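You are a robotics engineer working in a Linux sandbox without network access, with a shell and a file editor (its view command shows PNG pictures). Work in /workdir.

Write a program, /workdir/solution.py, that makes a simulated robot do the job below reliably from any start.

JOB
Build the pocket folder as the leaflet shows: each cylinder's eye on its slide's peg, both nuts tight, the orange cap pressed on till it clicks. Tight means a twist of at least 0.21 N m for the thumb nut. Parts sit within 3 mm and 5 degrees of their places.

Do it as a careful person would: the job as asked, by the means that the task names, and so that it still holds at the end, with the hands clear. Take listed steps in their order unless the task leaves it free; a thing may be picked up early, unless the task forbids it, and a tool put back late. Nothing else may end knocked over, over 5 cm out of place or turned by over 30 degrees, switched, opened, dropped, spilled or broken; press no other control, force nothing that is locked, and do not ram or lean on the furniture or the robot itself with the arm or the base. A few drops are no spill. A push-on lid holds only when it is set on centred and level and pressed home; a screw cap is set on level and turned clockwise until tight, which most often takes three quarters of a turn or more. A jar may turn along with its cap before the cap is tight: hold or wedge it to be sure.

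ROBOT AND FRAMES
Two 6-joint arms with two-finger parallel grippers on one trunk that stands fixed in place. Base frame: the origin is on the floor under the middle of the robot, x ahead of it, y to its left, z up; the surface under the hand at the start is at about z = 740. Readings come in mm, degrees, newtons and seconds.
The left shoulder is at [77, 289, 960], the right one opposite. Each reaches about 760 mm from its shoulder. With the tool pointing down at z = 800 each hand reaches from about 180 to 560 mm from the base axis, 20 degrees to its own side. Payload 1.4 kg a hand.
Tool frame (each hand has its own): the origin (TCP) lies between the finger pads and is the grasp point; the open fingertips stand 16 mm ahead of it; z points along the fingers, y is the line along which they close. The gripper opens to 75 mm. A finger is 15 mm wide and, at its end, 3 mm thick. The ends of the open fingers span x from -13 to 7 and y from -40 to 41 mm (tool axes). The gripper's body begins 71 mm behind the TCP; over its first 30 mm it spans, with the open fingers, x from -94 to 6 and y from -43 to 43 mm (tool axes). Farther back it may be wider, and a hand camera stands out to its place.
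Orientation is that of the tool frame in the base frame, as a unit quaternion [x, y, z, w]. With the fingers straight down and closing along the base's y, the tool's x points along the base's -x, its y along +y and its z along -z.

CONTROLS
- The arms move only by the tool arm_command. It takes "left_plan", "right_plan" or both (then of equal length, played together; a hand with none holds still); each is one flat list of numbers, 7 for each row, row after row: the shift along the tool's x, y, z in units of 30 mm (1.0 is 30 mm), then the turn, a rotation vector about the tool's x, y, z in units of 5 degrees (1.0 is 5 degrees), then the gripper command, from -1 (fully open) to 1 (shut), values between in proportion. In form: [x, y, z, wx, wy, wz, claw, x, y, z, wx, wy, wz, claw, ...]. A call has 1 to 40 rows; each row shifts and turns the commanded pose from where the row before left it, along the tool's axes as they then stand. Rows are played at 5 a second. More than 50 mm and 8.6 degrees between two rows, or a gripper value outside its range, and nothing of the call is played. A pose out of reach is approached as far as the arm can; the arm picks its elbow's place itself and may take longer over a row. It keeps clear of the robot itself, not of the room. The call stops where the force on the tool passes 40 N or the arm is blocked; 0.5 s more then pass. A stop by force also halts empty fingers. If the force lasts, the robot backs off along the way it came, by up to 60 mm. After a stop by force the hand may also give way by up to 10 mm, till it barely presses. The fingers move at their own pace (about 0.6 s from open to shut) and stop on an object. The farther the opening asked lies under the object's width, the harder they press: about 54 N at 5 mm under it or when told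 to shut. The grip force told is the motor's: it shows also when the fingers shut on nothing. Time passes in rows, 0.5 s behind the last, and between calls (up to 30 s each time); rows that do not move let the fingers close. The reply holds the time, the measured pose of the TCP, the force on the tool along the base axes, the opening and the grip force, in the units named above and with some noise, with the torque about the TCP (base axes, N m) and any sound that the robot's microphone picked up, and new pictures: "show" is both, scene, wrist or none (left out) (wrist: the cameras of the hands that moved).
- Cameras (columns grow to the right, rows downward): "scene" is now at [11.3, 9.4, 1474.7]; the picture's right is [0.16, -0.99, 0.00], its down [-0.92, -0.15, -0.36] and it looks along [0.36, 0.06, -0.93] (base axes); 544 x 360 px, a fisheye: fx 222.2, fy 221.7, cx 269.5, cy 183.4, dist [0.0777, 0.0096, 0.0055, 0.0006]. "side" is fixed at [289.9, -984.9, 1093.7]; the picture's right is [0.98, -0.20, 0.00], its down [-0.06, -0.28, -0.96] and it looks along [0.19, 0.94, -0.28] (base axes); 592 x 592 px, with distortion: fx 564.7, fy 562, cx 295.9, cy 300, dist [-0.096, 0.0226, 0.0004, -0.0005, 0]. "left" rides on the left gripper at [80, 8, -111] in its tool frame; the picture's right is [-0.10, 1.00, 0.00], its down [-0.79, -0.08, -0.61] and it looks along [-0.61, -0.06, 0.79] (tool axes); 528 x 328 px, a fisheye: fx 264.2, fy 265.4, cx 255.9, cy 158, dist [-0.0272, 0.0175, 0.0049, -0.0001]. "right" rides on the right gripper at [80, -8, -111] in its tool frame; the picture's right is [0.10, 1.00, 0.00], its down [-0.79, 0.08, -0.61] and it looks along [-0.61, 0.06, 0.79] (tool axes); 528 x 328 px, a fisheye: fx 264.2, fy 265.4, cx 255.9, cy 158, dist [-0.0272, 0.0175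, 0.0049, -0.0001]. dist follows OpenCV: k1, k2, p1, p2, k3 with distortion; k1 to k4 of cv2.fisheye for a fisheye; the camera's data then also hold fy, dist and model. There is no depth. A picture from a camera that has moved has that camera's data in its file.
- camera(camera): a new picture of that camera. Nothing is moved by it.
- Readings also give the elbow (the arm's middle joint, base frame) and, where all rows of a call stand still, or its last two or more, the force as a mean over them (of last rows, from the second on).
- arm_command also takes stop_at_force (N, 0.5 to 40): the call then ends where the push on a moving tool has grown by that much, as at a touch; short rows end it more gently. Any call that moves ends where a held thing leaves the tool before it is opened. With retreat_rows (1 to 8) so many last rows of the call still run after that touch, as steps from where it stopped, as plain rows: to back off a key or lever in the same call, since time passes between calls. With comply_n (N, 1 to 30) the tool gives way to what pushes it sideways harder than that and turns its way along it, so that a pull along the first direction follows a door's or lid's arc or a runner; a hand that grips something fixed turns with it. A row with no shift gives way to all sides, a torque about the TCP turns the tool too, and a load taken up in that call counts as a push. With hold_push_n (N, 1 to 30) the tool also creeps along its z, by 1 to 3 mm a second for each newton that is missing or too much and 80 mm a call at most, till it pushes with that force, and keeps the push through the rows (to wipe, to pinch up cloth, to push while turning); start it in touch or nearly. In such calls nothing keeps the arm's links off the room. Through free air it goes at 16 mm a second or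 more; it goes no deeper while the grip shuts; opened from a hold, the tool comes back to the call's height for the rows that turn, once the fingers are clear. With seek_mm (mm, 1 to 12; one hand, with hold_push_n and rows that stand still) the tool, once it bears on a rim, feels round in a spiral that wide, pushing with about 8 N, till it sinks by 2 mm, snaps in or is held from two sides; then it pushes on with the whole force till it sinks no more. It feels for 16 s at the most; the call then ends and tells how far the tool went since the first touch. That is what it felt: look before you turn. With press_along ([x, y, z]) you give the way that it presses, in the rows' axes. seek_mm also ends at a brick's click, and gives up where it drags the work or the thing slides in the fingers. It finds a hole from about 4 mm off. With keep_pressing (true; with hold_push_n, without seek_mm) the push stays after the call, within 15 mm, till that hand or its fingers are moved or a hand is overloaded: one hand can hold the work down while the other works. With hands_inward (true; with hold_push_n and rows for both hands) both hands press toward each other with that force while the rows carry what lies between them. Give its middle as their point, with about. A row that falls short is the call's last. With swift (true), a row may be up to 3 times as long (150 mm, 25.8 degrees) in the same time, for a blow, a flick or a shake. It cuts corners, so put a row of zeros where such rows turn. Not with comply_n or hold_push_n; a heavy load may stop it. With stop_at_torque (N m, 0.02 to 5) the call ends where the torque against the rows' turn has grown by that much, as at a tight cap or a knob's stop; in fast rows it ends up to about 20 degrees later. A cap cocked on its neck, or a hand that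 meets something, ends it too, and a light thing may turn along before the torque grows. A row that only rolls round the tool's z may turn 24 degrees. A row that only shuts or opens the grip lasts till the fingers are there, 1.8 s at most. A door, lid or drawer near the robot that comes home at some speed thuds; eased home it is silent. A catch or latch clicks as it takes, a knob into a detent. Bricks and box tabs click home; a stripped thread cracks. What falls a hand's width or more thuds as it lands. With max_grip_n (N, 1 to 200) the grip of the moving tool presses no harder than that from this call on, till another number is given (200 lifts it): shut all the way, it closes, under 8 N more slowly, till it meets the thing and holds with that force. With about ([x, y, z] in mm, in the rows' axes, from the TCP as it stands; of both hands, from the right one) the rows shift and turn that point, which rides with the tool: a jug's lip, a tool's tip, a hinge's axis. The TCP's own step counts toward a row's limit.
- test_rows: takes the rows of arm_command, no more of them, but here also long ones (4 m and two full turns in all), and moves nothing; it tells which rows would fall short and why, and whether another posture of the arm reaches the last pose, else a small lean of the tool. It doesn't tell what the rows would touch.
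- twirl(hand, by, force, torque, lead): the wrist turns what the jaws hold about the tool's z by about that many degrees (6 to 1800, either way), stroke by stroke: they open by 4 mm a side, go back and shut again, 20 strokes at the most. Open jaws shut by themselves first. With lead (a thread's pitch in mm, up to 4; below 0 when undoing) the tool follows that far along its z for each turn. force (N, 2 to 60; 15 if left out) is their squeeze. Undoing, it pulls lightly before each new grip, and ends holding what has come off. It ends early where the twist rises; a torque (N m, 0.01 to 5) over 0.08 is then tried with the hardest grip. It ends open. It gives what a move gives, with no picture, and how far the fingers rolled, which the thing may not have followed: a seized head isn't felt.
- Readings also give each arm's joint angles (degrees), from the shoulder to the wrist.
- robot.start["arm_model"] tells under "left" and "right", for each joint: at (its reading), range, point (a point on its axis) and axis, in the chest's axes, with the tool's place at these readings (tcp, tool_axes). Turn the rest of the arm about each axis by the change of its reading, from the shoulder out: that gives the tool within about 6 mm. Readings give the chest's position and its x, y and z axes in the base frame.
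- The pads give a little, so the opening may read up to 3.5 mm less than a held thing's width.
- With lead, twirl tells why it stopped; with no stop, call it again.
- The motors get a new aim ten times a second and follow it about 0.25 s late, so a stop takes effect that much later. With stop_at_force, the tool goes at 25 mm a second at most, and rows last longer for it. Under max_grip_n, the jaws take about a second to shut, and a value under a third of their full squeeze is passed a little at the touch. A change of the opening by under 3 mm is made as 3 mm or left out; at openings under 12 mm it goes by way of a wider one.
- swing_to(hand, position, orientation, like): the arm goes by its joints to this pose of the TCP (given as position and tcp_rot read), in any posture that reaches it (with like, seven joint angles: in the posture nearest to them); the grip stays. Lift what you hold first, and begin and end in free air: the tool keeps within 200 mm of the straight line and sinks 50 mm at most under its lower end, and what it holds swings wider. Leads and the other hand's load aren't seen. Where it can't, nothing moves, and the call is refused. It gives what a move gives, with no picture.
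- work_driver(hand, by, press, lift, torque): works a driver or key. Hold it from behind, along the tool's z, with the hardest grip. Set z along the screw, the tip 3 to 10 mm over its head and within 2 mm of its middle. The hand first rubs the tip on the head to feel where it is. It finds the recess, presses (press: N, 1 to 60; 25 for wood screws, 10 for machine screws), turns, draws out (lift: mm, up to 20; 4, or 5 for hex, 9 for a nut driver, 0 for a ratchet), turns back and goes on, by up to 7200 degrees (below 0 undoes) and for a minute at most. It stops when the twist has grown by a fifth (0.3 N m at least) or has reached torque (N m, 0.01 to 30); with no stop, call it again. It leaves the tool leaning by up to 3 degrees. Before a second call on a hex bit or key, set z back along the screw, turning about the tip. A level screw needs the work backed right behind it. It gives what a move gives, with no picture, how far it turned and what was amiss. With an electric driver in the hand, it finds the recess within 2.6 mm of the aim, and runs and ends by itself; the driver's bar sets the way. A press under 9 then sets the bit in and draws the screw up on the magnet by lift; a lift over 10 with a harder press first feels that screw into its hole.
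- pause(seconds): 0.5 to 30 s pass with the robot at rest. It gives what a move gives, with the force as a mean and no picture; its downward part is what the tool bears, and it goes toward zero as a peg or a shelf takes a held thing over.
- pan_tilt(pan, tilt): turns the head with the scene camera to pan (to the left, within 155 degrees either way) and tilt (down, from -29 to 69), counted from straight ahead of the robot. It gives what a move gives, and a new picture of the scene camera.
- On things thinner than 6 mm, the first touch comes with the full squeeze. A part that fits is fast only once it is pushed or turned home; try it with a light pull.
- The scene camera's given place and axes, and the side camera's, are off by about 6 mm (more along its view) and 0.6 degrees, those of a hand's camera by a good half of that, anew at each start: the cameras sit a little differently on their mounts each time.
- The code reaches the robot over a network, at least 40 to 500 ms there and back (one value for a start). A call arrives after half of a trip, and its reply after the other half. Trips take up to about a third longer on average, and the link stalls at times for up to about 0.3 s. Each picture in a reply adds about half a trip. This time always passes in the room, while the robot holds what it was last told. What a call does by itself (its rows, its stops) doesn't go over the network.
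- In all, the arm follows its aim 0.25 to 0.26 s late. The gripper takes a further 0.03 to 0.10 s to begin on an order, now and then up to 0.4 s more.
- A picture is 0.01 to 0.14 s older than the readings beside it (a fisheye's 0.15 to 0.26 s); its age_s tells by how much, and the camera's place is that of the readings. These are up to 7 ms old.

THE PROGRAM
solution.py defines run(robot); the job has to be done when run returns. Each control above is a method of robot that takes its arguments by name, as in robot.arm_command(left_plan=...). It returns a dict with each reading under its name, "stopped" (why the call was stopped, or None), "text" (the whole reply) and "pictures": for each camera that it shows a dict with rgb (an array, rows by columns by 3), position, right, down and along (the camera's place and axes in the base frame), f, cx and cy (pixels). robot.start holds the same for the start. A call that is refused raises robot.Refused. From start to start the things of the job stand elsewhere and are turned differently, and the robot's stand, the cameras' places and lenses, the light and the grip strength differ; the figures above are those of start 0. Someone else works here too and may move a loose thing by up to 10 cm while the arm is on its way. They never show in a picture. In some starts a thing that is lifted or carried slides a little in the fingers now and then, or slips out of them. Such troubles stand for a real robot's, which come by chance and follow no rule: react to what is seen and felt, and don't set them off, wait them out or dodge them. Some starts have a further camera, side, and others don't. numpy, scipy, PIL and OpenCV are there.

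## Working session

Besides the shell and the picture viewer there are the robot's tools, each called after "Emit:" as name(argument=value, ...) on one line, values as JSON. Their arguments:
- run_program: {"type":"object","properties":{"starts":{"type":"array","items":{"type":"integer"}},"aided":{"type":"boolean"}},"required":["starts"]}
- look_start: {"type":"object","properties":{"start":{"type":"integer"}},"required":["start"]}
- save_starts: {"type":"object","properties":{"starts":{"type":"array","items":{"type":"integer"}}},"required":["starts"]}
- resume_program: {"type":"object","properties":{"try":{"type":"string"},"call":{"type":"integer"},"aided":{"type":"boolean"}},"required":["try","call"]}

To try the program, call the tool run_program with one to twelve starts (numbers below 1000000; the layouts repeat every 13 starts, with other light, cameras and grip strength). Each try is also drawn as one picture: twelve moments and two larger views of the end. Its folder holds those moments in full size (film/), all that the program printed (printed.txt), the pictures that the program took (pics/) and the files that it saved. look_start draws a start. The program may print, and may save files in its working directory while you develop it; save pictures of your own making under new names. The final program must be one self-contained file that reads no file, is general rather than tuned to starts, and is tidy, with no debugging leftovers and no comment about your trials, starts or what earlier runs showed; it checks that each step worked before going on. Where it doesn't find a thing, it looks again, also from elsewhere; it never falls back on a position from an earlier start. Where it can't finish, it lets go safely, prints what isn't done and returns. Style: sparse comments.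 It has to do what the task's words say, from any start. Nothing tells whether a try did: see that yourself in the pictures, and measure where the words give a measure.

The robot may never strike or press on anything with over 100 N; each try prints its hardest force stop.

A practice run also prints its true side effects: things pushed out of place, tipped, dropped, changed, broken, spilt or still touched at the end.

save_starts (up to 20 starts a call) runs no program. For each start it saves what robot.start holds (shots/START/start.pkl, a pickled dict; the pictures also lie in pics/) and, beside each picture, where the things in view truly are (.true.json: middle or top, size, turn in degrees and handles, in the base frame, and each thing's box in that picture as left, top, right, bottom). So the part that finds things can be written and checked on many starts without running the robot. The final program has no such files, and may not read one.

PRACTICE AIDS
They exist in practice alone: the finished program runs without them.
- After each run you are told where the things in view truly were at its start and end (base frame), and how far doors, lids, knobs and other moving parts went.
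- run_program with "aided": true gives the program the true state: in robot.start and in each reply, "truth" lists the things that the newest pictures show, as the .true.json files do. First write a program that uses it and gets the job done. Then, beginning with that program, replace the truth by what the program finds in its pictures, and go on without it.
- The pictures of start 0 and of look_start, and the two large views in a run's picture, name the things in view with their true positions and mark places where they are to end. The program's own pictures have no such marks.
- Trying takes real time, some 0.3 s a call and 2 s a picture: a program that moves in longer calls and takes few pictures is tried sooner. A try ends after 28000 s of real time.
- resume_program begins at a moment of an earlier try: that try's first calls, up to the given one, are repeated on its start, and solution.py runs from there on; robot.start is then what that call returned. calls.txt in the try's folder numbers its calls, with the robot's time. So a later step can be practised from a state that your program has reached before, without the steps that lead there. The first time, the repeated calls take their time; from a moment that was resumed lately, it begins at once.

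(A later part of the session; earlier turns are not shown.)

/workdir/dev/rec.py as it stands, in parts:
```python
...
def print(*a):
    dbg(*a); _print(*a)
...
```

```bash
cd /workdir; sed -n 1,480p src/g_job.py
```

```text
# ---------------------------------------------------------------- the job

SLIDE_SEATS = [post @ shift(CYLINDER_EYE - CYLINDER_HOLE - SLIDE_PEG) for post in POSTS]
# The leaflet's steps: the seats on the plate, the height over them at which a part meets its pins, and where on the part.
STEPS = {
    "template": ([planar(-41.7, 0, 0, -90)], 8.3, [(38, -46), (-38, -46)]),
    "long slide": (SLIDE_SEATS[:2], 5.6, [(-8, 0), (24, 0)]),
    "short slide": (SLIDE_SEATS[2:], 5.6, [(-8, 0), (24, 0)]),
    "cylinder": ([post @ shift(-CYLINDER_HOLE) for post in POSTS], 19.4, [(CYLINDER_HOLE, 0), (CYLINDER_EYE, 0)]),
    "sleeve": ([shift(x, y) for x, y in STUDS], STUD_TOP, [(0, 0)]),
    "bar": ([planar(STUDS[0][0], 0, 21.55, 90)], STUD_TOP - 21.55, [(98, 0), (-98, 0)]),
    "nut": ([shift(x, y, 32) for x, y in STUDS], STUD_TOP - 32, [(0, 0)]),
    "cap": ([shift(*KNOB)], 9.4, [(0, 0)]),
}
# How high over its seat a part stops until it is turned or pressed home.
REST = {"nut": 6.0, "cap": 1.5}
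NUT_OPENING = 44
# Where to aim, in turn, when a part that looks lined up stands on its pin: along the line of sight, and across it.
SEARCH = [0, 0, 0] + [r * (1.3 * np.cos(a) + 0.8j * np.sin(a)) for r, a in zip(np.linspace(0.7, 1.8, 9), np.arange(9) * 2.4)]
# Views over the table: azimuth and distance from the shoulder, height, lean, roll.
SURVEY = [(-30, 400, 900, 0, 0), (-45, 430, 880, 10, 40), (-12, 450, 880, 10, -35), (-45, 220, 950, -5, 0),
          (25, 220, 950, -5, 0), (0, 430, 890, 5, 0), (30, 430, 890, 5, 0)]
FAR_SURVEY = [(azimuth, 560, 850, 25, 0) for azimuth in (-30, -10, 10, 30)]


def polar(arm, azimuth, distance, z, lean, roll):
    return planar(60, 300 * arm.side, z, arm.side * azimuth) @ shift(distance) @ pointing(0, lean, arm.side * roll)


def home(arm):
    return polar(arm, 40, 310, 950, 0, 0)


def variants(kind, pose, step=10):
    return pose @ turn(2, np.arange(0, 360, step if kind in ROUND else 180 if kind == "bar" else 360))


class Job:
    def __init__(self, robot):
        self.robot = robot
        self.arms = [Arm(robot, name) for name in SIDE]
        self.plate, self.leaflet, self.parts, self.busy = None, None, [], None
        self.last_seen, self.fallen, self.shaken, self.upset = {}, set(), [], False
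        self.todo, self.tight = {kind: list(step[0]) for kind, step in STEPS.items()}, []

    def scene(self, but=None):
        return [t for t in [self.plate, self.leaflet] + self.parts if t and t is not but]

    def loose(self, kind=None):
        return [p for p in self.parts if p.seat is None and kind in (None, p.kind)]

    def forget(self, part, fell=False):
        if fell:
            self.fallen.add(part.kind)
        if part in self.parts:
            dbg(' gone', part.kind, part.middle)  #D
            self.parts.remove(part)
            self.last_seen[part.kind] = part.middle

    # ------------------------------------------------------------ seeing

    def look(self, arm, doubts=None):
        """Takes a picture, corrects the arm's place and the doubted things, and tells which of them showed."""
        view, camera_doubt = arm.picture()
        doubts = dict(doubts or {})
        if arm.held:
            arm.held.pose = arm.pose @ arm.hold
            doubts.setdefault(arm.held, arm.slip_doubt(1.5))
        guess, before = view.pose, {t: t.pose for t in doubts}
        view.support = {}
        for widen in 1, 1, 9:
            view.pose = guess
            for thing, pose in before.items():
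                thing.pose = pose
            cov, support = fit(view, camera_doubt * widen, [self.plate], doubts, self.scene(), arm.held)
            view.support.update(support)
            bad = [t for t, (share, weight) in support.items() if share < 0.5 and weight > (60 if t is self.plate else 0)]
            if not bad:
                break
            if self.plate not in bad:
                doubts = {t: doubt for t, doubt in doubts.items() if t not in bad}
        if self.plate not in bad:
            arm.learn(view.pose, cov[:6, :6])
        view.shown = [t for t in doubts if t not in bad and view.support[t][1] > 10 and self.plate not in bad]
        for thing, pose in before.items():
            if thing not in view.shown:
                thing.pose = arm.pose @ arm.hold if thing is arm.held else pose
        if arm.held:
            arm.hold = inv(arm.pose) @ arm.held.pose
        logview(self, arm, view, guess, before)  #D
        return view

    def scan(self, arm):
        """Brings the loose parts in view up to date: refines them, forgets those that are gone and adds new ones."""
        near = [p for p in self.loose() if p is not arm.held and arm.faces(p)]
        view = self.look(arm, {p: lying_doubt(p, 6, 5) for p in near})
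        sure = [p for p in view.shown if p.quality > 0.5 and view.support[p][0] > 0.65]
        for part in near:
            share, weight = view.support[part]
            if part not in sure and share < 0.65 and weight > 20 and view.share(part) > 0.6:
                part.quality *= 0.5 if share > 0.5 else 0
        known = [t for t in self.scene(self.plate) if t in sure or t not in self.loose() or t is arm.held]
        for new in spot(view, self.plate, known, self.fallen):
            props = [p for p in self.parts if new.propped and (p.seat is not None or p.kind != new.kind)]
            rivals = [p for p in self.parts if clearance(new, [p], 3.0) < (-4.5 if p in props else 1)]
            if all(p.seat is None and p.quality < new.quality for p in rivals):
                dbg(' new', new.kind, new.middle, round(new.quality, 2), round(tilt(new.pose)), new.propped, [(p.kind, round(p.quality, 2)) for p in rivals])  #D
                self.parts = [p for p in self.parts if p not in rivals] + [new]
        self.parts = [gauged(view, p, self.scene(), p.kind in self.fallen) if p in sure else p for p in self.parts]
        for part in self.loose():
            doubles = [p for p in self.loose() if p is not part and norm(p.middle - part.middle) < 8]
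            if part.quality <= 0.2 or any(p.quality >= part.quality for p in doubles):
                self.forget(part)
        return view

    def find_fixture(self):
        for arm in self.arms:
            arm.swing(home(arm))
        for pan, tilt_down in (0, 58), (0, 48), (20, 55), (-20, 55), (0, 66):
            view = View(self.robot.pan_tilt(pan=pan, tilt=tilt_down)["pictures"]["scene"])
            self.plate = find_plate(view) or self.plate
            self.leaflet = self.plate and find_leaflet(view, self.plate)
            if self.leaflet:
                return
        if not self.plate:
            raise Trouble("the base plate was not found")

    def missing(self, kinds):
        return [kind for kind in kinds if sum(p.quality > 0.35 for p in self.loose(kind)) < len(self.todo[kind])]

    def survey(self, views, turn_by=0, wanted=None):
        """Scans the table with each hand's camera; with kinds wanted, only till none of them is missing."""
        for arm in sorted(self.arms, key=lambda arm: arm is not self.busy):
            for azimuth, *rest in views:
                if wanted and not self.missing(wanted):
                    return
                T = polar(arm, azimuth + turn_by, *rest)
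                if hand_room(arm, T, 75, self.scene()) >= 12:
                    self.go(arm, T, 75)
                    self.scan(arm)

    def look_at(self, place, turn_by):
        """Scans a place from above."""
        arm = min(self.arms, key=lambda arm: norm(outward(arm, place)) - 100 * (arm is self.busy))
        out = outward(arm, place)
        poses = np.array([shift(*(place - unit(out) * short)[:2], TABLE + 100) @ pointing(bearing(out) + turn_by, lean)
                          for short in range(30, 240, 30) for lean in (0, 10, 20, 30)])
        costs = reach_cost(arm, poses, 0) + tilt(poses @ FLIP) / 10 + norm(poses[:, :3, 3] - place, axis=1) / 30
        _, best = cheapest(costs, lambda i: room_cost(arm, poses[i], 75, self.scene(), 12))
        if best:
            self.go(arm, poses[best], 75)
            self.scan(arm)

    def search(self, kind):
        """Looks for a part where one was last seen, and then all over the table."""
        place = self.last_seen.pop(kind, None)
        for turn_by in (0, 60, -60) if place is not None else ():
            if self.missing([kind]):
                self.look_at(place, turn_by)
        if not self.loose(kind):
            self.fallen.add(kind)
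            self.survey(SURVEY + FAR_SURVEY, np.random.uniform(-10, 10), [kind])
        if not self.loose(kind):
            raise Trouble("no %s was found" % kind)

    # ------------------------------------------------------------ moving

    def go(self, arm, T, opening=None):
        """Takes the hand through free air to a pose, after sending the other arm home."""
        if self.busy is not arm:
            if self.busy:
                self.go(self.busy, home(self.busy))
            self.busy, arm.synced = arm, False
        if not arm.synced:
            arm.swing(arm.place_of(arm.raised(arm.q, 15), 0))
        via = route(arm, T, self.scene(arm.held), opening)
        if opening is not None and opening > arm.opening + 2:
            arm.move(T, via)
            arm.open(opening)
        else:
            arm.grip = arm.grip if opening is None else 1 - opening / 37.5
            arm.move(T, via)

    def choices(self, part, poses, rise, gaps, least, elbow):
        """For each arm, the cost of each grasp at each of these poses of the part, and a test for room round the hand."""
        G, widths, costs = grasps_for(part.at(poses[0]))
        scene, rooms = self.scene(part), {}

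        def room(a, k, i):
            arm, T = self.arms[a], poses[k] @ G[i]
            key = a, T.round(2).tobytes()
            if key not in rooms:
                rooms[key] = room_cost(arm, T, widths[i] + gaps[0], scene, least)
                if rooms[key] == np.inf and gaps[1:]:
                    rooms[key] = room_cost(arm, T, widths[i] + gaps[1], scene, 1.2) + 8
                if part.askew and rooms[key] < np.inf:
                    if hand_room(arm, T, widths[i] + 14, [part.at(poses[k])], (5, 10, 16), -2) < 1.5:
                        rooms[key] = np.inf
            return rooms[key]

        return costs / 2 + np.array([reach_cost(arm, poses[:, None] @ G, rise, elbow) for arm in self.arms]), room

    def shortlist(self, part, costs, room):
        """Each arm's few cheapest grasps that differ well from one another, as (cost, hand)."""
        G, widths, _ = grasps_for(part)
        hands, costs = [], costs.copy()
        for a in (0, 1) * 3:
            cost, best = cheapest(costs[a], lambda k, i: room(a, k, i))
            if best:
                hands.append((cost, (self.arms[a], G[best[1]], widths[best[1]])))
                costs[a][:, (G[:, :3, :3] * G[best[1], :3, :3]).sum((1, 2)) > 2.7] = np.inf
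        return hands

    def plan(self, part, goals):
        """Cost, hand (arm, grasp, width) and goal of the best carry to one of the goals, else to a free spot to grasp anew from."""
        kind, upright = part.kind, part.at(goals[0])
        picks, pick_room = self.choices(part, part.pose[None], 30, (14, 9), 3, 28)
        places, place_room = self.choices(part, goals, STEPS[kind][1] + 10, (8,), 1.5, 38)
        G, widths, _ = grasps(kind)
        leans = tilt(G @ FLIP)
        places += np.where(leans > (26 if kind in ROUND else 36 if "slide" in kind else 60), np.inf, (leans / 30) ** 4 / 2)
        plan = np.inf, None, None, False
        if part.askew:
            picks += landings(kind, grasps_for(part)[0])[0]
        else:
            change = np.array([0.0 if arm is self.busy else 0.3 for arm in self.arms])[:, None, None]
            cost, best = cheapest(picks + places + change, lambda a, k, i: pick_room(a, 0, i) + place_room(a, k, i))
            if best:
                plan = cost, (self.arms[best[0]], G[best[2]], widths[best[2]]), goals[best[1]], True
            if cost < 15:
                return plan
        lasts = [(cost, (arm, spin @ grasp, width)) for cost, (arm, grasp, width) in self.shortlist(upright, places, place_room)
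                 for spin in variants(kind, np.eye(4), 90)]
        for pick_cost, hand in sorted(self.shortlist(part, picks, pick_room), key=lambda pick: pick[0]):
            lying = grounded(kind, landings(kind, hand[1][None])[1][0] if part.askew else np.eye(4))
            onward = self.onward(kind, lying, lasts) if pick_cost + 8 < plan[0] else ()
            if onward:
                cost, goal = free_spot(part, self.scene(part), hand, lying, onward)
                if pick_cost + cost + 6 < plan[0]:
                    plan = pick_cost + cost + 6, hand, goal, False
        return plan

    def onward(self, kind, lying, lasts):
        """The hands that can go on with a part laid down so: the given ones, or ones that turn it further up."""
        pose, regrasps = settled(kind, lying)
        if regrasps:
            G, _, costs = grasps_for(Thing(kind, pose))
            gains = landings(kind, G)[0] - 12 * regrasps
            clear = carry(pose @ G, hand_shape(1.0, 40).cloud[::3])[..., 2].min(-1) > 1.5
            costs = np.where(clear & (gains < 0), costs / 2 + gains / 2 + 6 * regrasps, np.inf)
            lasts = self.shortlist(Thing(kind, pose), np.array([[costs]] * 2), lambda *index: 0)
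        return [(cost, (arm, pose @ grasp, width)) for cost, (arm, grasp, width) in lasts]

    def clear_way(self, blocked, goals):
        """Puts aside the loose part that lies nearest to a part which cannot be got at, or to its seat."""
        places = [blocked] + [blocked.at(goal) for goal in goals]
        for part in sorted(self.loose(), key=lambda p: clearance(p, places, 90.0)):
            if part is not blocked and not part.askew and clearance(part, places, 90.0) < 90:
                for _, hand in self.shortlist(part, *self.choices(part, part.pose[None], 30, (14, 9), 3, 28)):
                    goal = free_spot(part, self.scene(part), hand, away=160)[1]
                    if goal is not None:
                        dbg('CLEAR', part.kind, part.middle, goal[:3, 3])  #D
                        return self.pick(part, *hand) and self.put_down(hand[0], goal)
        self.look_at(blocked.middle, np.random.uniform(-40, 40))
        raise Trouble("the %s is out of reach" % blocked.kind)

    def drag_nearer(self, part, arm, opening, T, drag):
        """Draws a part that no grasp reaches toward the robot under the back of a finger."""
        dbg('DRAG', part.kind, part.middle, arm.name, opening, tilt(T @ FLIP).round(), arm.joints_for(T).round(), drag, (inv(T) @ part.pose)[:3, 3])  #D
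        planned, touch, tips = part.pose, inv(part.pose) @ T, np.array([PAD + [0, k * opening / 2, 0] for k in (1, -1)])
        self.go(arm, shift(z=35) @ T, opening)
        if not self.still_there(arm, part, planned):
            return
        for attempt in range(4):
            arm.poise(part.pose @ touch, 14, tips, 1.2)
            if part not in self.look(arm, {part: lying_doubt(part, 2.5, 3)}).shown:
                return arm.rise(25)
            dbg(' over', round(arm.landing_miss(part.pose @ touch, tips), 1), untwist(inv(part.pose @ touch) @ arm.pose), truth(arm.reply, part.kind))  #D
            if arm.landing_miss(part.pose @ touch, tips) < 1.8:
                break
        force = 2 + WEIGHT[part.kind]
        arm.dip((arm.pose - part.pose @ touch)[2, 3] + 1)
        arm.press(force)
        start, place = arm.pose, part.pose
        dbg(' pressed', err(arm.pose, part.pose @ touch), arm.reply[arm.name + '_contact_force'], truth(arm.reply, part.kind))  #D
        for share in np.linspace(0, 1, int(norm(drag) / 14) + 1)[1:]:
            arm.play(arm.aims(arm.reachable((shift(*drag * share) @ start)[None]), -UP * force), 0.3)
            moved = (arm.pose - start)[:3, 3]
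            dbg(' dragged', err(arm.pose, start), arm.reply[arm.name + '_contact_force'], truth(arm.reply, part.kind))  #D
            if moved[2] < -8:
                break
            part.pose = shift(*moved[:2]) @ place
        arm.rise(45)
        self.scan(arm)

    def still_there(self, arm, part, planned):
        """Tells whether a close look finds the part about where it was planned for."""
        if part not in self.scan(arm).shown:
            part.quality *= 0.6
            return False
        return part in self.parts and np.abs(untwist(inv(planned) @ part.pose)).max() < 14

    def pick(self, part, arm, grasp, width):
        """Takes the part up; False if it is no longer where it was seen."""
        scene = self.scene(part)
        # Opened wider than 60 mm, a finger would catch the edge of a slide's blade.
        gap = next((gap for gap, room in ((26, 6), (20, 6), (14, 2.5))
                    if width + gap < 60 and hand_room(arm, part.pose @ grasp, width + gap, scene, (0, 15)) > room), 9)
        self.go(arm, shift(z=45) @ part.pose @ grasp, width + gap)
        if not self.still_there(arm, part, part.pose):
            return False
        if hand_room(arm, part.pose @ grasp, width + gap, self.scene(part), (0, 15)) < 0.6:
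            return False
        for attempt in range(4):
            arm.hover(shift(z=22) @ part.pose @ grasp, min(gap / 9, 2))
            arm.glide(shift(z=1) @ part.pose @ grasp)
            if part not in self.look(arm, {part: lying_doubt(part, 2.5, 3)}).shown:
                arm.rise(45)
                return False
            miss = untwist(inv(part.pose @ grasp) @ arm.pose)
            height = (arm.pose - part.pose @ grasp)[2, 3]
            dbg(' down', miss, height)  #D
            if np.abs(miss[:2]).max() < 3.5 + attempt and height > -2 - attempt:
                if height > 1.5:
                    arm.dip(height - 0.5)
                break
            arm.rise(25)
        arm.shut()
        part.pose = shift(*arm.pose[:3, 1] * (inv(arm.pose) @ part.pose @ grasp)[1, 3] * [-1, -1, 0]) @ part.pose
        self.look(arm, {part: lying_doubt(part, 2, 2)})
        dbg(' shut', arm.opening, untwist(inv(part.pose @ grasp) @ arm.pose))  #D
        if abs(arm.opening - width + 1.5) > 3.5:
            arm.let_go(width + gap)
            self.forget(part, True)
            return False
        arm.held, arm.hold, arm.grasp, arm.width = part, inv(arm.pose) @ part.pose, grasp, width
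        self.lift(arm)
        return True

    def lift(self, arm):
        """Raises the held part, after drawing it out from under the robot's body if it lies there."""
        part = arm.held
        under = 176 - carry(part.pose, part.shape.cloud)[:, 0].min()
        if under > 0:
            scene = self.scene(part)
            arm.rise(10)
            poses = [shift(under + 8, y) @ arm.pose for y in (0, 15, -15, 30, -30)]
            arm.glide(max(poses, key=lambda T: min(clearance(part.at(T @ arm.hold), scene), hand_room(arm, T, arm.opening, scene))))
        arm.rise(max(30, DECK + 52 - part.bottom) if part.propped else 30)

    def check_hold(self, arm):
        """Finds the part between the fingers, where it may have slid."""
        if arm.gripping:
            for scale in 0.5, 3, 9:
                before = arm.hold
                view = self.look(arm, {arm.held: arm.slip_doubt(scale)})
                if arm.held in view.shown and np.abs(untwist(inv(before) @ arm.hold)).max() < 2 * scale:
                    return
        raise Trouble("the %s slipped in the fingers" % arm.held.kind)

    def release(self, arm):
        part = arm.held
        part.pose, arm.held = arm.pose @ arm.hold, None
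        gap = next((gap for gap in (22, 15) if hand_room(arm, arm.pose, arm.width + gap, self.scene(part), (0, 15)) > 3), 9)
        arm.let_go(arm.width + gap)

    def put_down(self, arm, pose):
        part = arm.held
        self.go(arm, shift(z=35) @ pose @ inv(arm.hold))
        self.look(arm, {part: arm.slip_doubt(4)})
        arm.hover(shift(z=15) @ pose @ inv(arm.hold))
        arm.glide(shift(z=-6) @ pose @ inv(arm.hold))
        self.release(arm)
        if part.askew or tilt(pose) > 5:
            self.forget(part, True)
        else:
            part.pose = planar(*part.pose[:2, 3], pose[2, 3], bearing(part.pose[:3, 0]))

    def set_aside(self, arm):
        """Lays the held part down on a free spot, if there is one."""
        part = arm.held
        arm.relax()
        arm.rise(max(DECK + 55 - (arm.pose @ arm.hold)[2, 3], 10))
        part.pose = arm.pose @ arm.hold
        for grasp in inv(arm.hold), arm.grasp:
            (cost,), (lying,) = landings(part.kind, grasp[None])
            pose = free_spot(part, self.scene(part), (arm, grasp, arm.width), grounded(part.kind, lying))[1]
            if cost < np.inf and pose is not None:
                arm.hold = inv(grasp)
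                self.put_down(arm, pose)
                return True

    def recover(self):
        """Leaves the working hand empty and in free air if something went wrong."""
        arm = self.busy
        if self.upset and arm and not (arm.gripping and self.set_aside(arm)):
            if arm.held:
                arm.held.pose = arm.pose @ arm.hold
                self.forget(arm.held, True)
                arm.held = None
            arm.let_go(arm.opening + (12 if arm.grip == 1 else 0))
        self.upset = False

    # ------------------------------------------------------------ fitting

    def line_up(self, arm, pose, pins):
        """Hovers with the held part about to land on the pose, as a picture confirms."""
        for attempt in range(5):
            arm.poise(pose @ inv(arm.hold), 9, carry(arm.hold, pins), 0.45)
            self.check_hold(arm)
            dbg(' lined', round(arm.landing_miss(pose @ inv(arm.hold), carry(arm.hold, pins)), 2), untwist(inv(pose) @ arm.held.pose))  #D
            if arm.landing_miss(pose @ inv(arm.hold), carry(arm.hold, pins)) < 0.7 + 0.1 * attempt:
                return

    def sound(self, arm, seat, entry):
        """Settles how far from the camera a round part is, as it bears either on top of its pin or round it."""
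        eye, place = carry(inv(seat), np.array([(arm.pose @ arm.mount)[:3, 3], arm.held.pose[:3, 3]]))
        ray = unit(place - eye)
        to_axis, to_top = -(place[:2] @ ray[:2]) / (ray[:2] @ ray[:2]), (entry - place[2]) / ray[2]
        depth = to_axis if place[2] + to_axis * ray[2] < entry - 5 and place[2] < entry - 2.5 else to_top
        dbg(' sound', place, round(to_axis, 1), round(to_top, 1), 'in' if depth == to_axis else 'top')  #D
        if abs(depth) < 7:
            arm.hold = inv(arm.pose) @ shift(*seat[:3, :3] @ ray * depth) @ arm.held.pose

    def check_slide(self, arm, seat):
        """Makes sure that no mishap has knocked the slide from under a cylinder's seat; else it has to be placed anew."""
        slide = min((p for p in self.parts if "slide" in p.kind), key=lambda p: norm(p.middle - seat[:3, 3]))
        if slide in self.shaken:
            view = self.look(arm, {slide: sigmas(6, 0.5, 0.3, 0.3, 0.3, 1)})
            if view.support[slide][1] > 14 and (slide not in view.shown or norm((slide.pose - slide.seat)[:2, 3]) > 2):
                self.todo[slide.kind].append(inv(self.plate.pose) @ slide.seat)
                self.forget(slide, True)
                raise Trouble("a slide has left its place")

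    def insert(self, arm, seat):
        """Lowers the held part over its pins, and aims anew while it stands on them."""
        part = arm.held
        _, entry, pins = STEPS[part.kind]
        pins = np.c_[pins, np.zeros(len(pins))]
        rest, sliding = REST.get(part.kind, 0), "slide" in part.kind
        # A slide's blade is aimed clear of the rails' ends; if it lands on the template, it is pushed back off that.
        # Other parts are aimed short by as much as the hand creeps ahead on its way down.
        lead = seat[:3, 0] * (1.3 if sliding else 0.9 * arm.hold[2, 0] if part.kind == "cylinder" else 0)

        def misses():
            return carry(arm.pose @ arm.hold, pins) - carry(seat, pins)

        def height():
            return misses()[:, 2].mean()

        def sink():
            last = np.inf
            while rest + 1 < height() < last - 3:
                last = height()
                dbg(' sink', untwist(inv(seat) @ arm.pose @ arm.hold))  #D
                arm.glide(shift(z=max(last - 12, rest - 2)) @ seat @ inv(arm.hold))

        self.go(arm, shift(z=entry + 28) @ seat @ inv(arm.hold))
        arm.arrive(arm.reachable(shift(z=entry + 16) @ seat @ inv(arm.hold)), 0.9)
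        self.check_hold(arm)
        if part.kind == "cylinder":
            self.check_slide(arm, seat)
        for offset in SEARCH:
            if hand_room(arm, seat @ inv(arm.hold), arm.width + 4, self.scene(part)) < 0.1:
                raise Trouble("the %s sits badly in the fingers" % part.kind)
            offset = offset * np.exp(1j * np.radians(bearing(seat[:3, 1] if sliding else arm.pose[:3, :3] @ SIGHT)))
            aim = np.array([offset.real, offset.imag, entry])
            self.line_up(arm, shift(*aim - lead) @ seat, pins)
            if arm.dip(height() - max(entry - 6, rest - 1)):
                sink()
            for shake in 3, 4, 5, None:
                arm.press(5)
                self.check_hold(arm)
                dbg(' touch', np.round(offset, 1), untwist(inv(seat) @ part.pose), arm.reply[arm.name + '_contact_force'])  #D
                if part.kind in ROUND:
                    self.sound(arm, seat, entry)
                top, off, short = misses()[:, 2].max(), norm(misses()[:, :2], axis=1).max(), -misses().mean(0) @ seat[:3, 0]
                if shake and sliding and short > (0.9 if top < 2 else 0.3):
                    arm.glide(shift(*seat[:3, 0] * (short + 1)) @ arm.pose, seat[:3, 0] * (2 * shake - 3) - UP * 2)
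                elif shake and not sliding and rest + 2.5 < top < entry - 3 and off < 2:
```

```bash
cd /workdir; sed -n '481,$p' src/g_job.py; cat src/h_run.py
```

```text
                    arm.wiggle(3, shake)
                    sink()
                else:
                    break
            if top < rest + 3.2 and off < 3:
                return
            if not sliding and height() > entry - 3:
                lead[:2] += 0.5 * np.clip(misses().mean(0) - aim, -2, 2)[:2]
            arm.relax()
            arm.rise(entry + 8 - height())
        raise Trouble("the %s would not go on" % part.kind)

    def snap_on(self, arm):
        """Presses the held cap home."""
        for force in range(9, 34, 4):
            arm.press(force)
            dbg(' press', force, arm.reply[arm.name + '_contact_force'])  #D
            if arm.clicked:
                break
        for share in 0.5, 0.1:
            arm.press(force * share)

    # ------------------------------------------------------------ nuts

    def plan_stroke(self, nut):
        """The arm and the tool poses, in the nut's frame, of a long and easy clockwise stroke."""
        options = []
        for arm in self.arms:
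            out = bearing(outward(arm, nut.middle)) - bearing(nut.pose[:3, 0])
            for lean in range(15, 46, 5):
                for half in range(32, 89, 8):
                    stroke = pinch(0, 0, 4, out + np.arange(half, -half - 1, -8), lean)
                    reach = reach_cost(arm, nut.pose @ stroke, 0, 36).max()
                    options.append((arm, stroke, 320 / half + (lean / 20) ** 2 + reach / 2))

        def room(i):
            return max(room_cost(options[i][0], T, NUT_OPENING, self.scene(nut), 1) for T in nut.pose @ options[i][1][::2]) / 4

        _, best = cheapest(np.array([cost for *_, cost in options]), room)
        if not best:
            raise Trouble("a nut cannot be turned where it is")
        dbg('STROKE', options[best[0]][0].name, len(options[best[0]][1]) * 8 - 8, tilt(options[best[0]][1][0] @ FLIP))  #D
        return options[best[0]][:2]

    def nut_height(self, arm, nut):
        self.look(arm, {nut: sigmas(0, 0, 2, 0, 0, 0)})
        return (nut.pose - nut.seat)[2, 3]

    def straddle(self, arm, nut, grasp):
        self.go(arm, shift(z=30) @ nut.pose @ grasp, NUT_OPENING)
        self.nut_height(arm, nut)
        for attempt in range(4):
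            arm.hover(shift(z=18) @ nut.pose @ grasp)
            arm.glide(nut.pose @ grasp)
            self.nut_height(arm, nut)
            dbg(' straddle', untwist(inv(nut.pose @ grasp) @ arm.pose))  #D
            if norm((arm.pose - nut.pose @ grasp)[:3, 3]) < 3 + attempt / 2:
                return
            arm.rise(20)
        raise Trouble("the fingers would not settle round a nut")

    def run_down(self, arm, nut, stroke):
        """Turns the nut with a light grip, stroke by stroke, till it resists; returns the twist read in free strokes."""
        trim, heights, twists = np.zeros(6), [], [0.1]
        while len(heights) < 8 or heights[-1] < heights[-8] - 0.5:
            path = arm.reachable(nut.pose @ stroke)
            arm.grip = 1.0
            try:
                arm.play([arm.aim] + arm.aims(path[1:], -UP * 2), 1.4, max_grip_n=20, stop_at_torque=0.2)
            except Trouble:
                dbg(' stopped', arm.reply[arm.name + '_ft_torque'], truth(arm.reply, 'nut'))  #D
                break
            twists.append(arm.torque[2])
            dbg(' turned', arm.reply[arm.name + '_ft_torque'], arm.opening, untwist(inv(nut.pose @ stroke[-1]) @ arm.pose).round(1), truth(arm.reply, 'nut'))  #D
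            if not heights:
                self.look(arm)
            arm.grip = 1 - NUT_OPENING / 37.5
            back = np.array(arm.aims(path[-2::-1])) + trim * np.linspace(0, 1, len(path) - 1)[:, None]
            arm.play([arm.aim] + list(back), 1.4)
            trim += 0.6 * np.clip(path[0] - arm.q, -1, 1)
            heights.append(self.nut_height(arm, nut))
            dbg(' back', round(heights[-1], 1), untwist(inv(nut.pose @ stroke[0]) @ arm.pose).round(1))  #D
            if norm((arm.pose - nut.pose @ stroke[0])[:3, 3]) > 5.5:
                arm.rise(20)
                self.straddle(arm, nut, stroke[0])
        return np.clip(np.median(twists), 0.05, 0.25)

    def twist_tight(self, arm, nut, friction):
        """Turns the nut on in small steps with a firm grip; returns the twist that it bore."""
        arm.relax()
        arm.shut()
        start, twists, borne = arm.pose, [0.0], 0.0
        for angle in np.arange(2, 45, 1.5):
            arm.play([arm.idle(arm.joints_for(nut.pose @ turn(2, -angle) @ inv(nut.pose) @ start, arm.slack))], still=2)
            dbg(' twist', angle, arm.torque, (arm.aim - arm.q).round(1), truth(arm.reply, 'nut'))  #D
            twists.append(arm.torque[2] - friction)
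            borne = max(borne, min(twists[-2:]))
            if borne > 0.37:
                break
        return borne if abs(arm.opening - 26.5) < 3 else 0.0

    def tighten(self, nut):
        nut.pose = shift(z=np.clip((nut.pose - nut.seat)[2, 3], 0, REST["nut"] + 1)) @ nut.seat
        arm, stroke = self.plan_stroke(nut)
        self.straddle(arm, nut, stroke[0])
        friction = self.run_down(arm, nut, stroke)
        arm.let_go(NUT_OPENING)
        if self.nut_height(arm, nut) < 1.5:
            self.straddle(arm, nut, stroke[len(stroke) // 2 - 3])
            borne = self.twist_tight(arm, nut, friction)
            arm.let_go(NUT_OPENING)
            if self.nut_height(arm, nut) < 1.5 and borne > 0.3:
                print("Nut tight at about %.2f N m." % borne)
                self.tight.append(nut)
                return True
        raise Trouble("a nut is not yet tight")

    # ------------------------------------------------------------ the steps

    def seat_for(self, kind, seat):
        """The seat in the base frame; a cylinder's is shared out between its post and the peg of its slide."""
        seat = self.plate.pose @ seat
        if kind == "cylinder":
            pegs = [carry(inv(seat) @ p.pose, np.array([[SLIDE_PEG, 0, 0]]))[0] for p in self.parts if "slide" in p.kind]
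            x, y, _ = np.clip(min((peg - [CYLINDER_EYE, 0, 0] for peg in pegs), key=norm), -1.2, 1.2)
            yaw = np.degrees(y / (CYLINDER_EYE - CYLINDER_HOLE))
            seat = seat @ planar(CYLINDER_HOLE + x / 3, 0, 0, yaw) @ shift(-CYLINDER_HOLE)
        return seat

    def advance(self, kind):
        """Brings a part of the kind a step nearer to a free seat, or onto it."""
        seats = self.todo[kind]
        if not self.loose(kind) or self.missing([kind]) and kind in self.last_seen:
            self.search(kind)
        goals = np.vstack([variants(kind, self.seat_for(kind, seat)) for seat in seats])
        plans = [self.plan(part, goals) + (part,) for part in sorted(self.loose(kind), key=lambda p: -p.quality)[:len(seats)]]
        plans.sort(key=lambda plan: plan[0] - 100 * (level_at(self.plate, plan[-1].middle) == DECK))
        _, hand, goal, direct, part = plans[0]
        cost = plans[0][0]  #D
        if not hand:
            drag = plan_drag(self.arms, part, self.scene(part))
            return self.drag_nearer(part, *drag) if drag else self.clear_way(part, [self.plate.pose @ seat for seat in seats])
        arm = hand[0]
        _, grasp, width = hand  #D
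        dbg('PLAN', kind, part.middle, round(cost, 1), arm.name, direct, tilt(grasp @ FLIP).round(), width, arm.joints_for(part.pose @ grasp).round(), arm.joints_for(goal @ grasp).round())  #D
        if not self.pick(part, *hand):
            return
        if not direct:
            return self.put_down(arm, goal)
        arm.clicked = False
        try:
            self.insert(arm, goal)
            if kind == "cap":
                self.snap_on(arm)
        except Trouble:
            if arm.gripping or norm((arm.pose @ arm.hold - goal)[:2, 3]) > 8:
                raise
        self.release(arm)
        self.confirm(arm, part, goal)
        del seats[int(np.argmin([norm((self.plate.pose @ seat - goal)[:3, 3]) for seat in seats]))]
        return True

    def confirm(self, arm, part, seat):
        """Checks by a picture that the part was left on its seat."""
        expected = part.pose = shift(z=REST["nut"] if part.kind == "nut" else 0) @ seat
        doubts = [sigmas(0.4, 0.4, 2, 0.5, 0.5, 0)] if part.kind in ROUND else [sigmas(k, k, k, k, k, k) for k in (1.2, 4)]
        shown = any(part in self.look(arm, {part: doubt}).shown for doubt in doubts)
        miss = untwist(inv(expected) @ part.pose)
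        dbg('SEATED', part.kind, shown, arm.clicked or part.kind != 'cap', miss, truth(arm.reply, part.kind))  #D
        perched = "slide" in part.kind and miss[2] + miss[4] > 4.2
        if not shown or perched or norm(miss[:3]) > 2.9 or norm(miss[3:]) > 4.5 or part.kind == "cap" and not arm.clicked:
            part.propped = True
            if not shown:
                self.forget(part, True)
            raise Trouble("the %s is not home" % part.kind)
        part.seat = seat

    def persist(self, step):
        """Repeats a step till it is done, and recovers from what goes wrong in it."""
        failures = 0
        for attempt in range(30):
            try:
                self.recover()
                if step():
                    return
            except (Trouble, np.linalg.LinAlgError) as trouble:
                failures, self.upset, self.shaken = failures + 1, True, [p for p in self.parts if p.seat is not None]
                if failures > 9:
                    raise
                print("Trying again: %s." % trouble)
        raise Trouble("a step made no headway")

    def explore(self):
        self.find_fixture()
        self.survey(SURVEY)
        self.survey(FAR_SURVEY + SURVEY, 8, list(STEPS))
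        return True

    def proceed(self):
        """Works at the first of the leaflet's steps that is still open."""
        kind = next(kind for kind, seats in self.todo.items() if seats)
        slack = [p for p in self.parts if p.kind == "nut" and p.seat is not None and p not in self.tight]
        return self.tighten(slack[0]) if kind == "cap" and slack else self.advance(kind)

    def build(self):
        self.persist(self.explore)
        self.carry_on()  #D
    def carry_on(self):  #D
        for _ in range(30):
            kind = next(kind for kind, seats in self.todo.items() if seats); checkpoint(self, 'before', kind=kind)  #D
            if kind == STOP[0]: return  #D
            self.persist(self.proceed)
            if not self.undone():
                return
        raise Trouble("the parts would not stay in their places")

    def undone(self):
        parts = ["%d x %s" % (len(seats), kind) for kind, seats in self.todo.items() if seats]
        return parts + ["tightening the nuts"] * (len(self.tight) < 2)

    def withdraw(self):
        """Leaves the hands empty and clear of the work."""
        for attempt in range(4 if self.busy else 0):
            try:
                self.recover()
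                return self.go(self.busy, home(self.busy))
            except Trouble as trouble:
                self.upset = True
                print("While withdrawing: %s." % trouble)


def run(robot):
    job = Job(robot)
    try:
        job.build()
        print("The pocket folder is built.")
    except Exception as trouble:
        import traceback; dbg(traceback.format_exc())  #D
        job.upset = True
        print("Stopped: %s. Not done: %s." % (trouble, ", ".join(job.undone())))
    job.withdraw()
```

```bash
cd /workdir; ls runs | tail -30; d=$(ls -d runs/037*102*); ls $d; cat $d/printed.txt; wc -l $d/calls.txt; tail -n 150 $d/calls.txt | cut -c1-260
```

```text
034_start35
034_start36
034_start37
034_start38
034_start39
034_start40
034_start41
034_start42
034_start43
034_start44
034_start45
034_start46
035_start47
035_start48
035_start49
035_start51
036_start48
036_start49
037_start100
037_start101
037_start102
037_start103
037_start104
037_start105
037_start106
037_start107
037_start108
037_start109
037_start110
037_start111
calls.txt
film
film.png
pics
printed.txt
solution.py
Nut tight at about 0.39 N m.
Trying again: the left arm fell short: out of reach.
Trying again: the left arm fell short: out of reach.
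Trying again: the left arm fell short: out of reach.
Trying again: the left arm fell short: out of reach.
Trying again: the left arm fell short: out of reach.
Trying again: the left arm fell short: out of reach.
Trying again: the left arm fell short: out of reach.
Trying again: the left arm fell short: out of reach.
Trying again: the left arm fell short: out of reach.
Stopped: the left arm fell short: out of reach. Not done: 1 x cap, tightening the nuts.
900 runs/037_start102/calls.txt
751 1547.9 s arm_command
752 1549.6 s arm_command
753 1552.1 s arm_command
754 1552.2 s camera
755 1554.0 s swing_to
756 1558.6 s arm_command
757 1559.5 s swing_to
758 1565.5 s arm_command
759 1565.7 s camera
760 1568.3 s arm_command
761 1570.9 s arm_command
762 1573.4 s arm_command
763 1575.0 s arm_command
764 1575.2 s camera
765 1582.9 s arm_command
766 1583.0 s camera
767 1584.7 s arm_command
768 1585.8 s arm_command
769 1586.8 s arm_command
770 1589.1 s arm_command
771 1590.6 s swing_to
772 1596.0 s arm_command
773 1596.2 s camera
774 1598.8 s arm_command
775 1600.3 s arm_command
776 1600.4 s camera
777 1602.9 s arm_command
778 1605.1 s arm_command
779 1607.6 s arm_command
780 1609.1 s arm_command
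781 1609.2 s camera
782 1616.9 s arm_command
783 1617.0 s camera
784 1618.7 s arm_command
785 1619.8 s arm_command
786 1620.8 s arm_command
787 1623.3 s arm_command
788 1624.8 s swing_to
789 1630.2 s arm_command
790 1630.3 s camera
791 1633.0 s arm_command
792 1634.7 s arm_command
793 1634.8 s camera
794 1640.5 s arm_command
795 1640.6 s camera
796 1642.5 s arm_command
797 1643.6 s arm_command
798 1644.7 s arm_command
799 1647.1 s arm_command
800 1648.7 s swing_to
801 1654.1 s arm_command
802 1654.3 s camera
803 1656.9 s arm_command
804 1659.4 s arm_command
805 1662.0 s arm_command
806 1663.5 s arm_command
807 1663.7 s camera
808 1670.5 s arm_command
809 1670.7 s camera
810 1675.3 s arm_command
811 1675.5 s camera
812 1682.3 s arm_command
813 1684.3 s arm_command
814 1685.3 s arm_command
815 1686.4 s arm_command
816 1688.9 s arm_command
817 1690.4 s swing_to
818 1695.7 s arm_command
819 1695.9 s camera
820 1698.5 s arm_command
821 1700.2 s arm_command
822 1700.3 s camera
823 1707.2 s arm_command
824 1707.3 s camera
825 1709.0 s arm_command
826 1710.1 s arm_command
827 1711.1 s arm_command
828 1713.6 s arm_command
829 1715.2 s swing_to
830 1720.6 s arm_command
831 1720.7 s camera
832 1723.4 s arm_command
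833 1725.1 s arm_command
834 1725.2 s camera
835 1732.0 s arm_command
836 1732.2 s camera
837 1733.9 s arm_command
838 1735.0 s arm_command
839 1736.0 s arm_command
840 1738.5 s arm_command
841 1740.0 s swing_to
842 1745.4 s arm_command
843 1745.5 s camera
844 1748.0 s arm_command
845 1749.5 s arm_command
846 1749.6 s camera
847 1756.5 s arm_command
848 1756.6 s camera
849 1758.3 s arm_command
850 1759.3 s arm_command
851 1760.4 s arm_command
852 1762.9 s arm_command
853 1764.4 s swing_to
854 1769.8 s arm_command
855 1769.9 s camera
856 1772.6 s arm_command
857 1774.3 s arm_command
858 1774.4 s camera
859 1781.1 s arm_command
860 1781.2 s camera
861 1786.3 s arm_command
862 1786.4 s camera
863 1793.3 s arm_command
864 1794.8 s arm_command
865 1795.8 s arm_command
866 1796.9 s arm_command
867 1799.4 s arm_command
868 1800.9 s swing_to
869 1806.7 s arm_command
870 1806.8 s camera
871 1809.3 s arm_command
872 1811.0 s arm_command
873 1811.1 s camera
874 1813.4 s arm_command
875 1815.6 s arm_command
876 1817.3 s arm_command
877 1817.5 s camera
878 1824.8 s arm_command
879 1825.0 s camera
880 1830.0 s arm_command
881 1830.2 s camera
882 1837.0 s arm_command
883 1838.5 s arm_command
884 1839.5 s arm_command
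885 1840.6 s arm_command
886 1843.1 s arm_command
887 1844.7 s swing_to
888 1850.2 s arm_command
889 1850.3 s camera
890 1853.0 s arm_command
891 1854.7 s arm_command
892 1854.8 s camera
893 1862.5 s arm_command
894 1862.6 s camera
895 1864.3 s arm_command
896 1865.4 s arm_command
897 1866.4 s arm_command
898 1868.9 s arm_command
899 1869.8 s swing_to
900 1875.5 s arm_command
```

```bash
cd /workdir; cat dev/rec.py dev/full.py dev/ed1.py; cat src/a_geo.py
```

```text
import pickle, time, os, glob
np.set_printoptions(precision=2, suppress=True, linewidth=200)
class Rec:
    def __init__(s, robot, base=0): s.r=robot; s.start=robot.start; s.Refused=robot.Refused; s.log=[('start',{},robot.start)]; s.base=base; s.clock=0
    def __getattr__(s, n):
        if n.startswith('__'): raise AttributeError(n)
        def f(**k):
            t0=time.time(); r=getattr(s.r,n)(**k); TIMES.append((n,time.time()-t0,r.get('clock',0)-s.clock,time.time())); s.log.append((n,k,r)); s.clock=r.get('clock',s.clock)
            extra=[l for l in r.get('text','').split('\n') if l and not l.startswith(('left_','right_','chest','head','clock','truth')) and n not in('camera','pan_tilt')]
            if r.get('stopped') or any(w in l for l in extra for w in ('sound','heard','click','thud','short by')): dbg('  !!',s.base+len(s.log)-1,n,r.get('stopped'),[l[:120] for l in extra if 'joints allow' not in l and not l.startswith('stopped')])
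            return r
        return f
KIND={'pocket template':'template','long folding slide':'long slide','short folding slide':'short slide','air cylinder':'cylinder','bridge bar':'bar','spacer sleeve':'sleeve','thumb nut':'nut','size coding cap':'cap'}
VIEWS=[]; REC=[None]; STOP=[None]; TIMES=[]
_print=print
def dbg(*a):
    with open('dbg.txt','a') as f: _print(*a,file=f)
def print(*a):
    dbg(*a); _print(*a)
def logview(job,arm,v,guess,before):
    R=REC[0]
    VIEWS.append(dict(i=len(R.log)-1,h=arm.name,pose=v.pose,guess=guess,free=np.packbits(v.free),things=[(t.kind,t.pose,v.support.get(t)) for t in job.scene()]))
    dbg(f'   look {len(VIEWS)-1} #{R.base+len(R.log)-1} {R.clock:.0f}s',arm.name[0],untwist(inv(guess)@v.pose).round(1),*[f'{t.kind[:3]}{"" if t in v.shown or t is job.plate else "?"}:{a:.2f}/{b:.0f}' for t,(a,b) in v.support.items() if b>0],
          *[untwist(inv(inv(guess)@b)@inv(v.pose)@t.pose).round(1) for t,b in before.items() if t is arm.held])
def checkpoint(job,name,**k):
    R=REC[0]; n=R.base+len(R.log)-1
    job.robot=None
    for a in job.arms: a.robot=None; a.reply={x:y for x,y in a.reply.items() if x!='pictures'}
    def th(t): return t and dict(vars(t),shape=None)
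    things=job.scene()
    ref=lambda t: things.index(t) if t in things else None
    D=dict(things=[th(t) for t in things],job={x:[ref(t) for t in y if t in things] if x in('shaken','tight') else y for x,y in vars(job).items() if x not in('arms','plate','leaflet','parts','busy')},busy=job.busy and job.busy.name,
           arms=[dict(vars(a),held=ref(a.held)) for a in job.arms],name=name,k=k,clock=R.clock)
    pickle.dump(D,open(f'cp_{n}.pkl','wb')); dbg(f'CHECKPOINT {n} {name} {k.get("kind")} {R.clock:.0f}s')
    job.robot=R
    for a in job.arms: a.robot=R
def restore(path,robot):
    D=pickle.load(open(path,'rb')); R=REC[0]=Rec(robot,int(path.split('_')[-1][:-4])); job=Job(R); things=[]
    for d in D['things']:
        t=Thing(d['kind'],d['pose']); vars(t).update({x:y for x,y in d.items() if x!='shape'}); things.append(t)
    vars(job).update(D['job']); job.robot=R
    job.plate,job.leaflet,job.parts=things[0],things[1],things[2:]
    job.shaken=[things[i] for i in job.shaken]; job.tight=[things[i] for i in job.tight or []]
    for a,d in zip(job.arms,D['arms']):
        vars(a).update(d); a.robot=R; a.held=None if d['held'] is None else things[d['held']]
    job.busy={a.name:a for a in job.arms}.get(D['busy'])
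    return job,D['k']
def err(A,B): return np.r_[A[:3,3]-B[:3,3],untwist(A@inv(B))[3:]]
def truth(r,kind):
    at=[np.array(r[h+'_position']) for h in SIDE]
    return [(*map(int,t['centre']),int(t['yaw']),t['tilt']) for t in r.get('truth',[]) if KIND.get(t['name'])==kind and min(norm(a-t['centre']) for a in at)<90]
def save(): pickle.dump((REC[0].log,VIEWS,TIMES),open('log.pkl','wb'))
_run=run
def run(robot):
    REC[0]=Rec(robot)
    try: _run(REC[0])
    finally: save()
import re
def sub(f,a,b,n=1):
    p='/workdir/src/'+f; s=open(p).read()
    assert s.count(a)>=1,(f,a[:60]); assert n==0 or s.count(a)==n,(f,a[:60],s.count(a))
    open(p,'w').write(s.replace(a,b))
def between(f,a,b,new):
    p='/workdir/src/'+f; s=open(p).read(); i=s.index(a); j=s.index(b,i+1) if b else len(s)
    open(p,'w').write(s[:i]+new+s[j:])
"""Builds the pocket folder: template, slides, cylinders, sleeves, bar, nuts and cap.

Lengths are in mm, angles in degrees; a pose is a 4 x 4 matrix in the base frame.
"""
import re
from functools import cache
from itertools import product

import cv2
import numpy as np
from scipy.linalg import block_diag
from scipy.spatial import ConvexHull
from scipy.spatial.transform import Rotation

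TABLE, DECK = 740.0, 752.0
UP = np.array([0.0, 0.0, 1.0])
SIDE = {"left": 1.0, "right": -1.0}
LOW = np.array([-148.0, -88, 14, -88, 2, -118])
HIGH = np.array([173.0, 118, 175, 88, 178, 118])
FLIP = np.diag([-1.0, 1, -1, 1])
norm = np.linalg.norm
inv = np.linalg.inv


class Trouble(Exception):
    pass


# ---------------------------------------------------------------- geometry

def turn(axis, degrees):
    a = np.radians(np.asarray(degrees, float))
    i, j = (axis + 1) % 3, (axis + 2) % 3
    T = np.zeros(a.shape + (4, 4))
    T[..., axis, axis] = T[..., 3, 3] = 1
    T[..., i, i] = T[..., j, j] = np.cos(a)
    T[..., j, i] = np.sin(a)
    T[..., i, j] = -T[..., j, i]
    return T


def shift(x=0.0, y=0.0, z=0.0):
    T = np.tile(np.eye(4), np.broadcast(x, y, z).shape + (1, 1))
    T[..., 0, 3], T[..., 1, 3], T[..., 2, 3] = x, y, z
    return T


def planar(x, y, z, yaw):
    return shift(x, y, z) @ turn(2, yaw)


def twist(v):
    v = np.asarray(v, float)
    T = shift(v[..., 0], v[..., 1], v[..., 2])
    T[..., :3, :3] = Rotation.from_rotvec(np.radians(v[..., 3:])).as_matrix()
    return T


def untwist(T):
    return np.concatenate([T[..., :3, 3], np.degrees(Rotation.from_matrix(T[..., :3, :3]).as_rotvec())], -1)


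def carry(T, P):
    return P @ np.swapaxes(T[..., :3, :3], -1, -2) + T[..., None, :3, 3]


def unit(v):
    return v / (norm(v, axis=-1, keepdims=True) + 1e-12)


def bearing(v):
    return np.degrees(np.arctan2(v[..., 1], v[..., 0]))


def tilt(T):
    return np.degrees(np.arccos(np.clip(T[..., 2, 2], -1, 1)))


def pointing(heading, lean, roll=0.0):
    return turn(2, heading) @ turn(1, -np.asarray(lean, float)) @ turn(2, roll) @ FLIP


def links(s, q):
    """Frames of the shoulder, the elbow, the fourth joint, the wrist and the tool."""
    q = np.moveaxis(q, -1, 0)
    shoulder = planar(60, 300 * s, 960, -s * q[0]) @ shift(20) @ turn(1, q[1])
    elbow = shoulder @ shift(z=264) @ turn(1, q[2] - 90)
    fourth = elbow @ shift(245, 0, 60) @ turn(1, q[3] - 90)
    wrist = fourth @ shift(z=-74) @ turn(0, s * (q[4] - 90))
    return shoulder, elbow, fourth, wrist, wrist @ turn(2, s * q[5]) @ FLIP @ shift(44, 0, 166.3)


def forward(s, q):
    return links(s, q)[4]


def inverse(s, T):
    """Joint angles for a tool pose; out of reach, the elbow's angle falls under its limit."""
    w = (T @ [-44, 0, -166.3, 1])[..., :3] - [60, 300 * s, 960]
    azimuth = bearing(w)
    A = turn(2, -azimuth) @ T @ FLIP
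    pitch = np.arctan2(A[..., 0, 2], A[..., 2, 2])
    r = np.hypot(w[..., 0], w[..., 1]) - 20 + 74 * np.sin(pitch)
    z = w[..., 2] + 74 * np.cos(pitch)
    a, b = 264.0, np.hypot(245, 60)
    bend = np.arccos(np.clip((r * r + z * z - a * a - b * b) / (2 * a * b), -1, 1))
    q2 = np.arctan2(r, z) - np.arctan2(b * np.sin(bend), a + b * np.cos(bend))
    q3 = bend + np.arctan2(60, 245) - np.maximum(np.hypot(r, z) - a - b, 0) / 30
    q5 = np.pi / 2 - s * np.arcsin(np.clip(A[..., 1, 2], -1, 1))
    q6 = s * np.arctan2(A[..., 1, 0], A[..., 1, 1])
    return np.degrees(np.stack([-s * np.radians(azimuth), q2, q3, pitch + np.pi - q2 - q3, q5, q6], -1))
```

```bash
cd /workdir; cat > solution.py <<'E'
def run(robot):
    print(robot.start["text"])
E
grep -h "short by" -r runs/03[0-6]*/dbg.txt | cut -c1-300 | head -40; grep -h "out of reach" -r runs/03[0-6]*/dbg.txt | cut -c1-300 | head -40
```

```text
  !! 669 arm_command None ["left hand out of reach, approached as far as the arm can: row 1 (row 1: the arm can't take that pose from this posture; "]
Trying again: the left arm fell short: out of reach.
  !! 704 arm_command None ["left hand out of reach, approached as far as the arm can: row 1 (row 1: the arm can't take that pose from this posture; "]
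Trying again: the left arm fell short: out of reach.
  !! 611 arm_command None ["right hand out of reach, approached as far as the arm can: row 1 (row 1: the arm can't take that pose from this posture;"]
Trying again: the right arm fell short: out of reach.
```

Emit:
resume_program(try="037_start102", call=767, aided=true)

```text
start 102: the program ran to its end; ended at 1585 s after 0 calls; force stops 0; side effects: none; picture: runs/038_start102/film.png
truly, at the start (base frame, mm): pocket template middle [312.0, 136.0, 750.0], turned -124.0 degrees; long folding slide middle [429.0, 387.0, 752.0], turned -178.0 degrees; air cylinder middle [592.0, -541.0, 757.0], turned -45.0 degrees; long folding slide middle [569.0, 372.0, 752.0], turned -140.0 degrees; air cylinder middle [477.0, 156.0, 757.0], turned 142.0 degrees; short folding slide middle [771.0, 203.0, 752.0], turned -175.0 degrees; air cylinder middle [442.0, -465.0, 757.0], turned -103.0 degrees; short folding slide middle [642.0, 234.0, 752.0], turned 99.0 degrees; air cylinder middle [610.0, -328.0, 757.0], turned -57.0 degrees; bridge bar middle [290.0, -489.0, 745.0], turned -104.0 degrees; spacer sleeve middle [329.0, -324.0, 751.0], turned -13.0 degrees; spacer sleeve middle [312.0, -208.0, 751.0], turned -43.0 degrees; thumb nut middle [651.0, -434.0, 747.0], turned 8.0 degrees; thumb nut middle [495.0, -329.0, 747.0], turned -61.0 degrees; size coding cap middle [560.0, -450.0, 752.0], turned -125.0 degrees
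truly, at the end (base frame, mm): pocket template middle [506.0, -71.0, 762.0], turned -90.0 degrees; long folding slide middle [491.0, 20.0, 764.0], turned 90.0 degrees; air cylinder middle [629.0, -134.0, 769.0], turned -26.0 degrees; long folding slide middle [491.0, -160.0, 764.0], turned -90.0 degrees; air cylinder middle [491.0, 68.0, 769.0], turned 91.0 degrees; short folding slide middle [585.0, -27.0, 764.0], turned 27.0 degrees; air cylinder middle [491.0, -208.0, 769.0], turned -90.0 degrees; short folding slide middle [585.0, -113.0, 764.0], turned -25.0 degrees; air cylinder middle [628.0, -6.0, 769.0], turned 26.0 degrees; bridge bar middle [545.0, -69.0, 778.0], turned -90.0 degrees; spacer sleeve middle [545.0, 28.0, 763.0], turned 65.0 degrees; spacer sleeve middle [545.0, -168.0, 763.0], turned 118.0 degrees; thumb nut middle [545.0, 28.0, 797.0], turned 17.0 degrees; thumb nut middle [545.0, -168.0, 791.0], turned 108.0 degrees; size coding cap middle [560.0, -450.0, 752.0], turned -125.0 degrees; leaflet middle [810.0, -107.0, 873.0], turned -95.0 degrees
clock: 1584.7
left_position: [544.8, 23.9, 814.5]
left_tcp_rot: [0.637, 0.719, -0.174, 0.216]
left_contact_force: [2.9, -0.6, 1.2]
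left_ft_torque: [0.0, 0.01, 0.01]
left_grip_width: 43.6
left_finger_force: 0.0
left_joint angles: [25.5, 61.0, 0.0, 51.8, 47.4, 64.2, -53.1]
left_elbow: [287.0, 192.0, 1088.2]
left hand out of reach, approached as far as the arm can: row 1 (row 1: the arm can't take that pose from this posture; short by 0.0 mm and 3.0 degrees)
right_position: [294.0, -497.4, 953.6]
right_tcp_rot: [0.348, 0.938, -0.001, 0.009]
right_contact_force: [4.7, -4.2, 1.4]
right_ft_torque: [0.02, -0.07, 0.08]
right_grip_width: 43.6
right_finger_force: 0.1
right_joint angles: [-40.3, 16.4, 0.0, 91.6, 71.0, 89.8, 0.4]
right_elbow: [132.0, -361.1, 1213.1]
left joints allow a turn about the tool's z of: [60.0, -170.0]
chest position: [0.2, 0.1, 960.0]
chest axes: [[1.0, 0.0, 0.0], [0.0, 1.0, 0.0], [0.0, 0.0, 1.0]]
head pan, tilt: [-0.1, 58.1]
```

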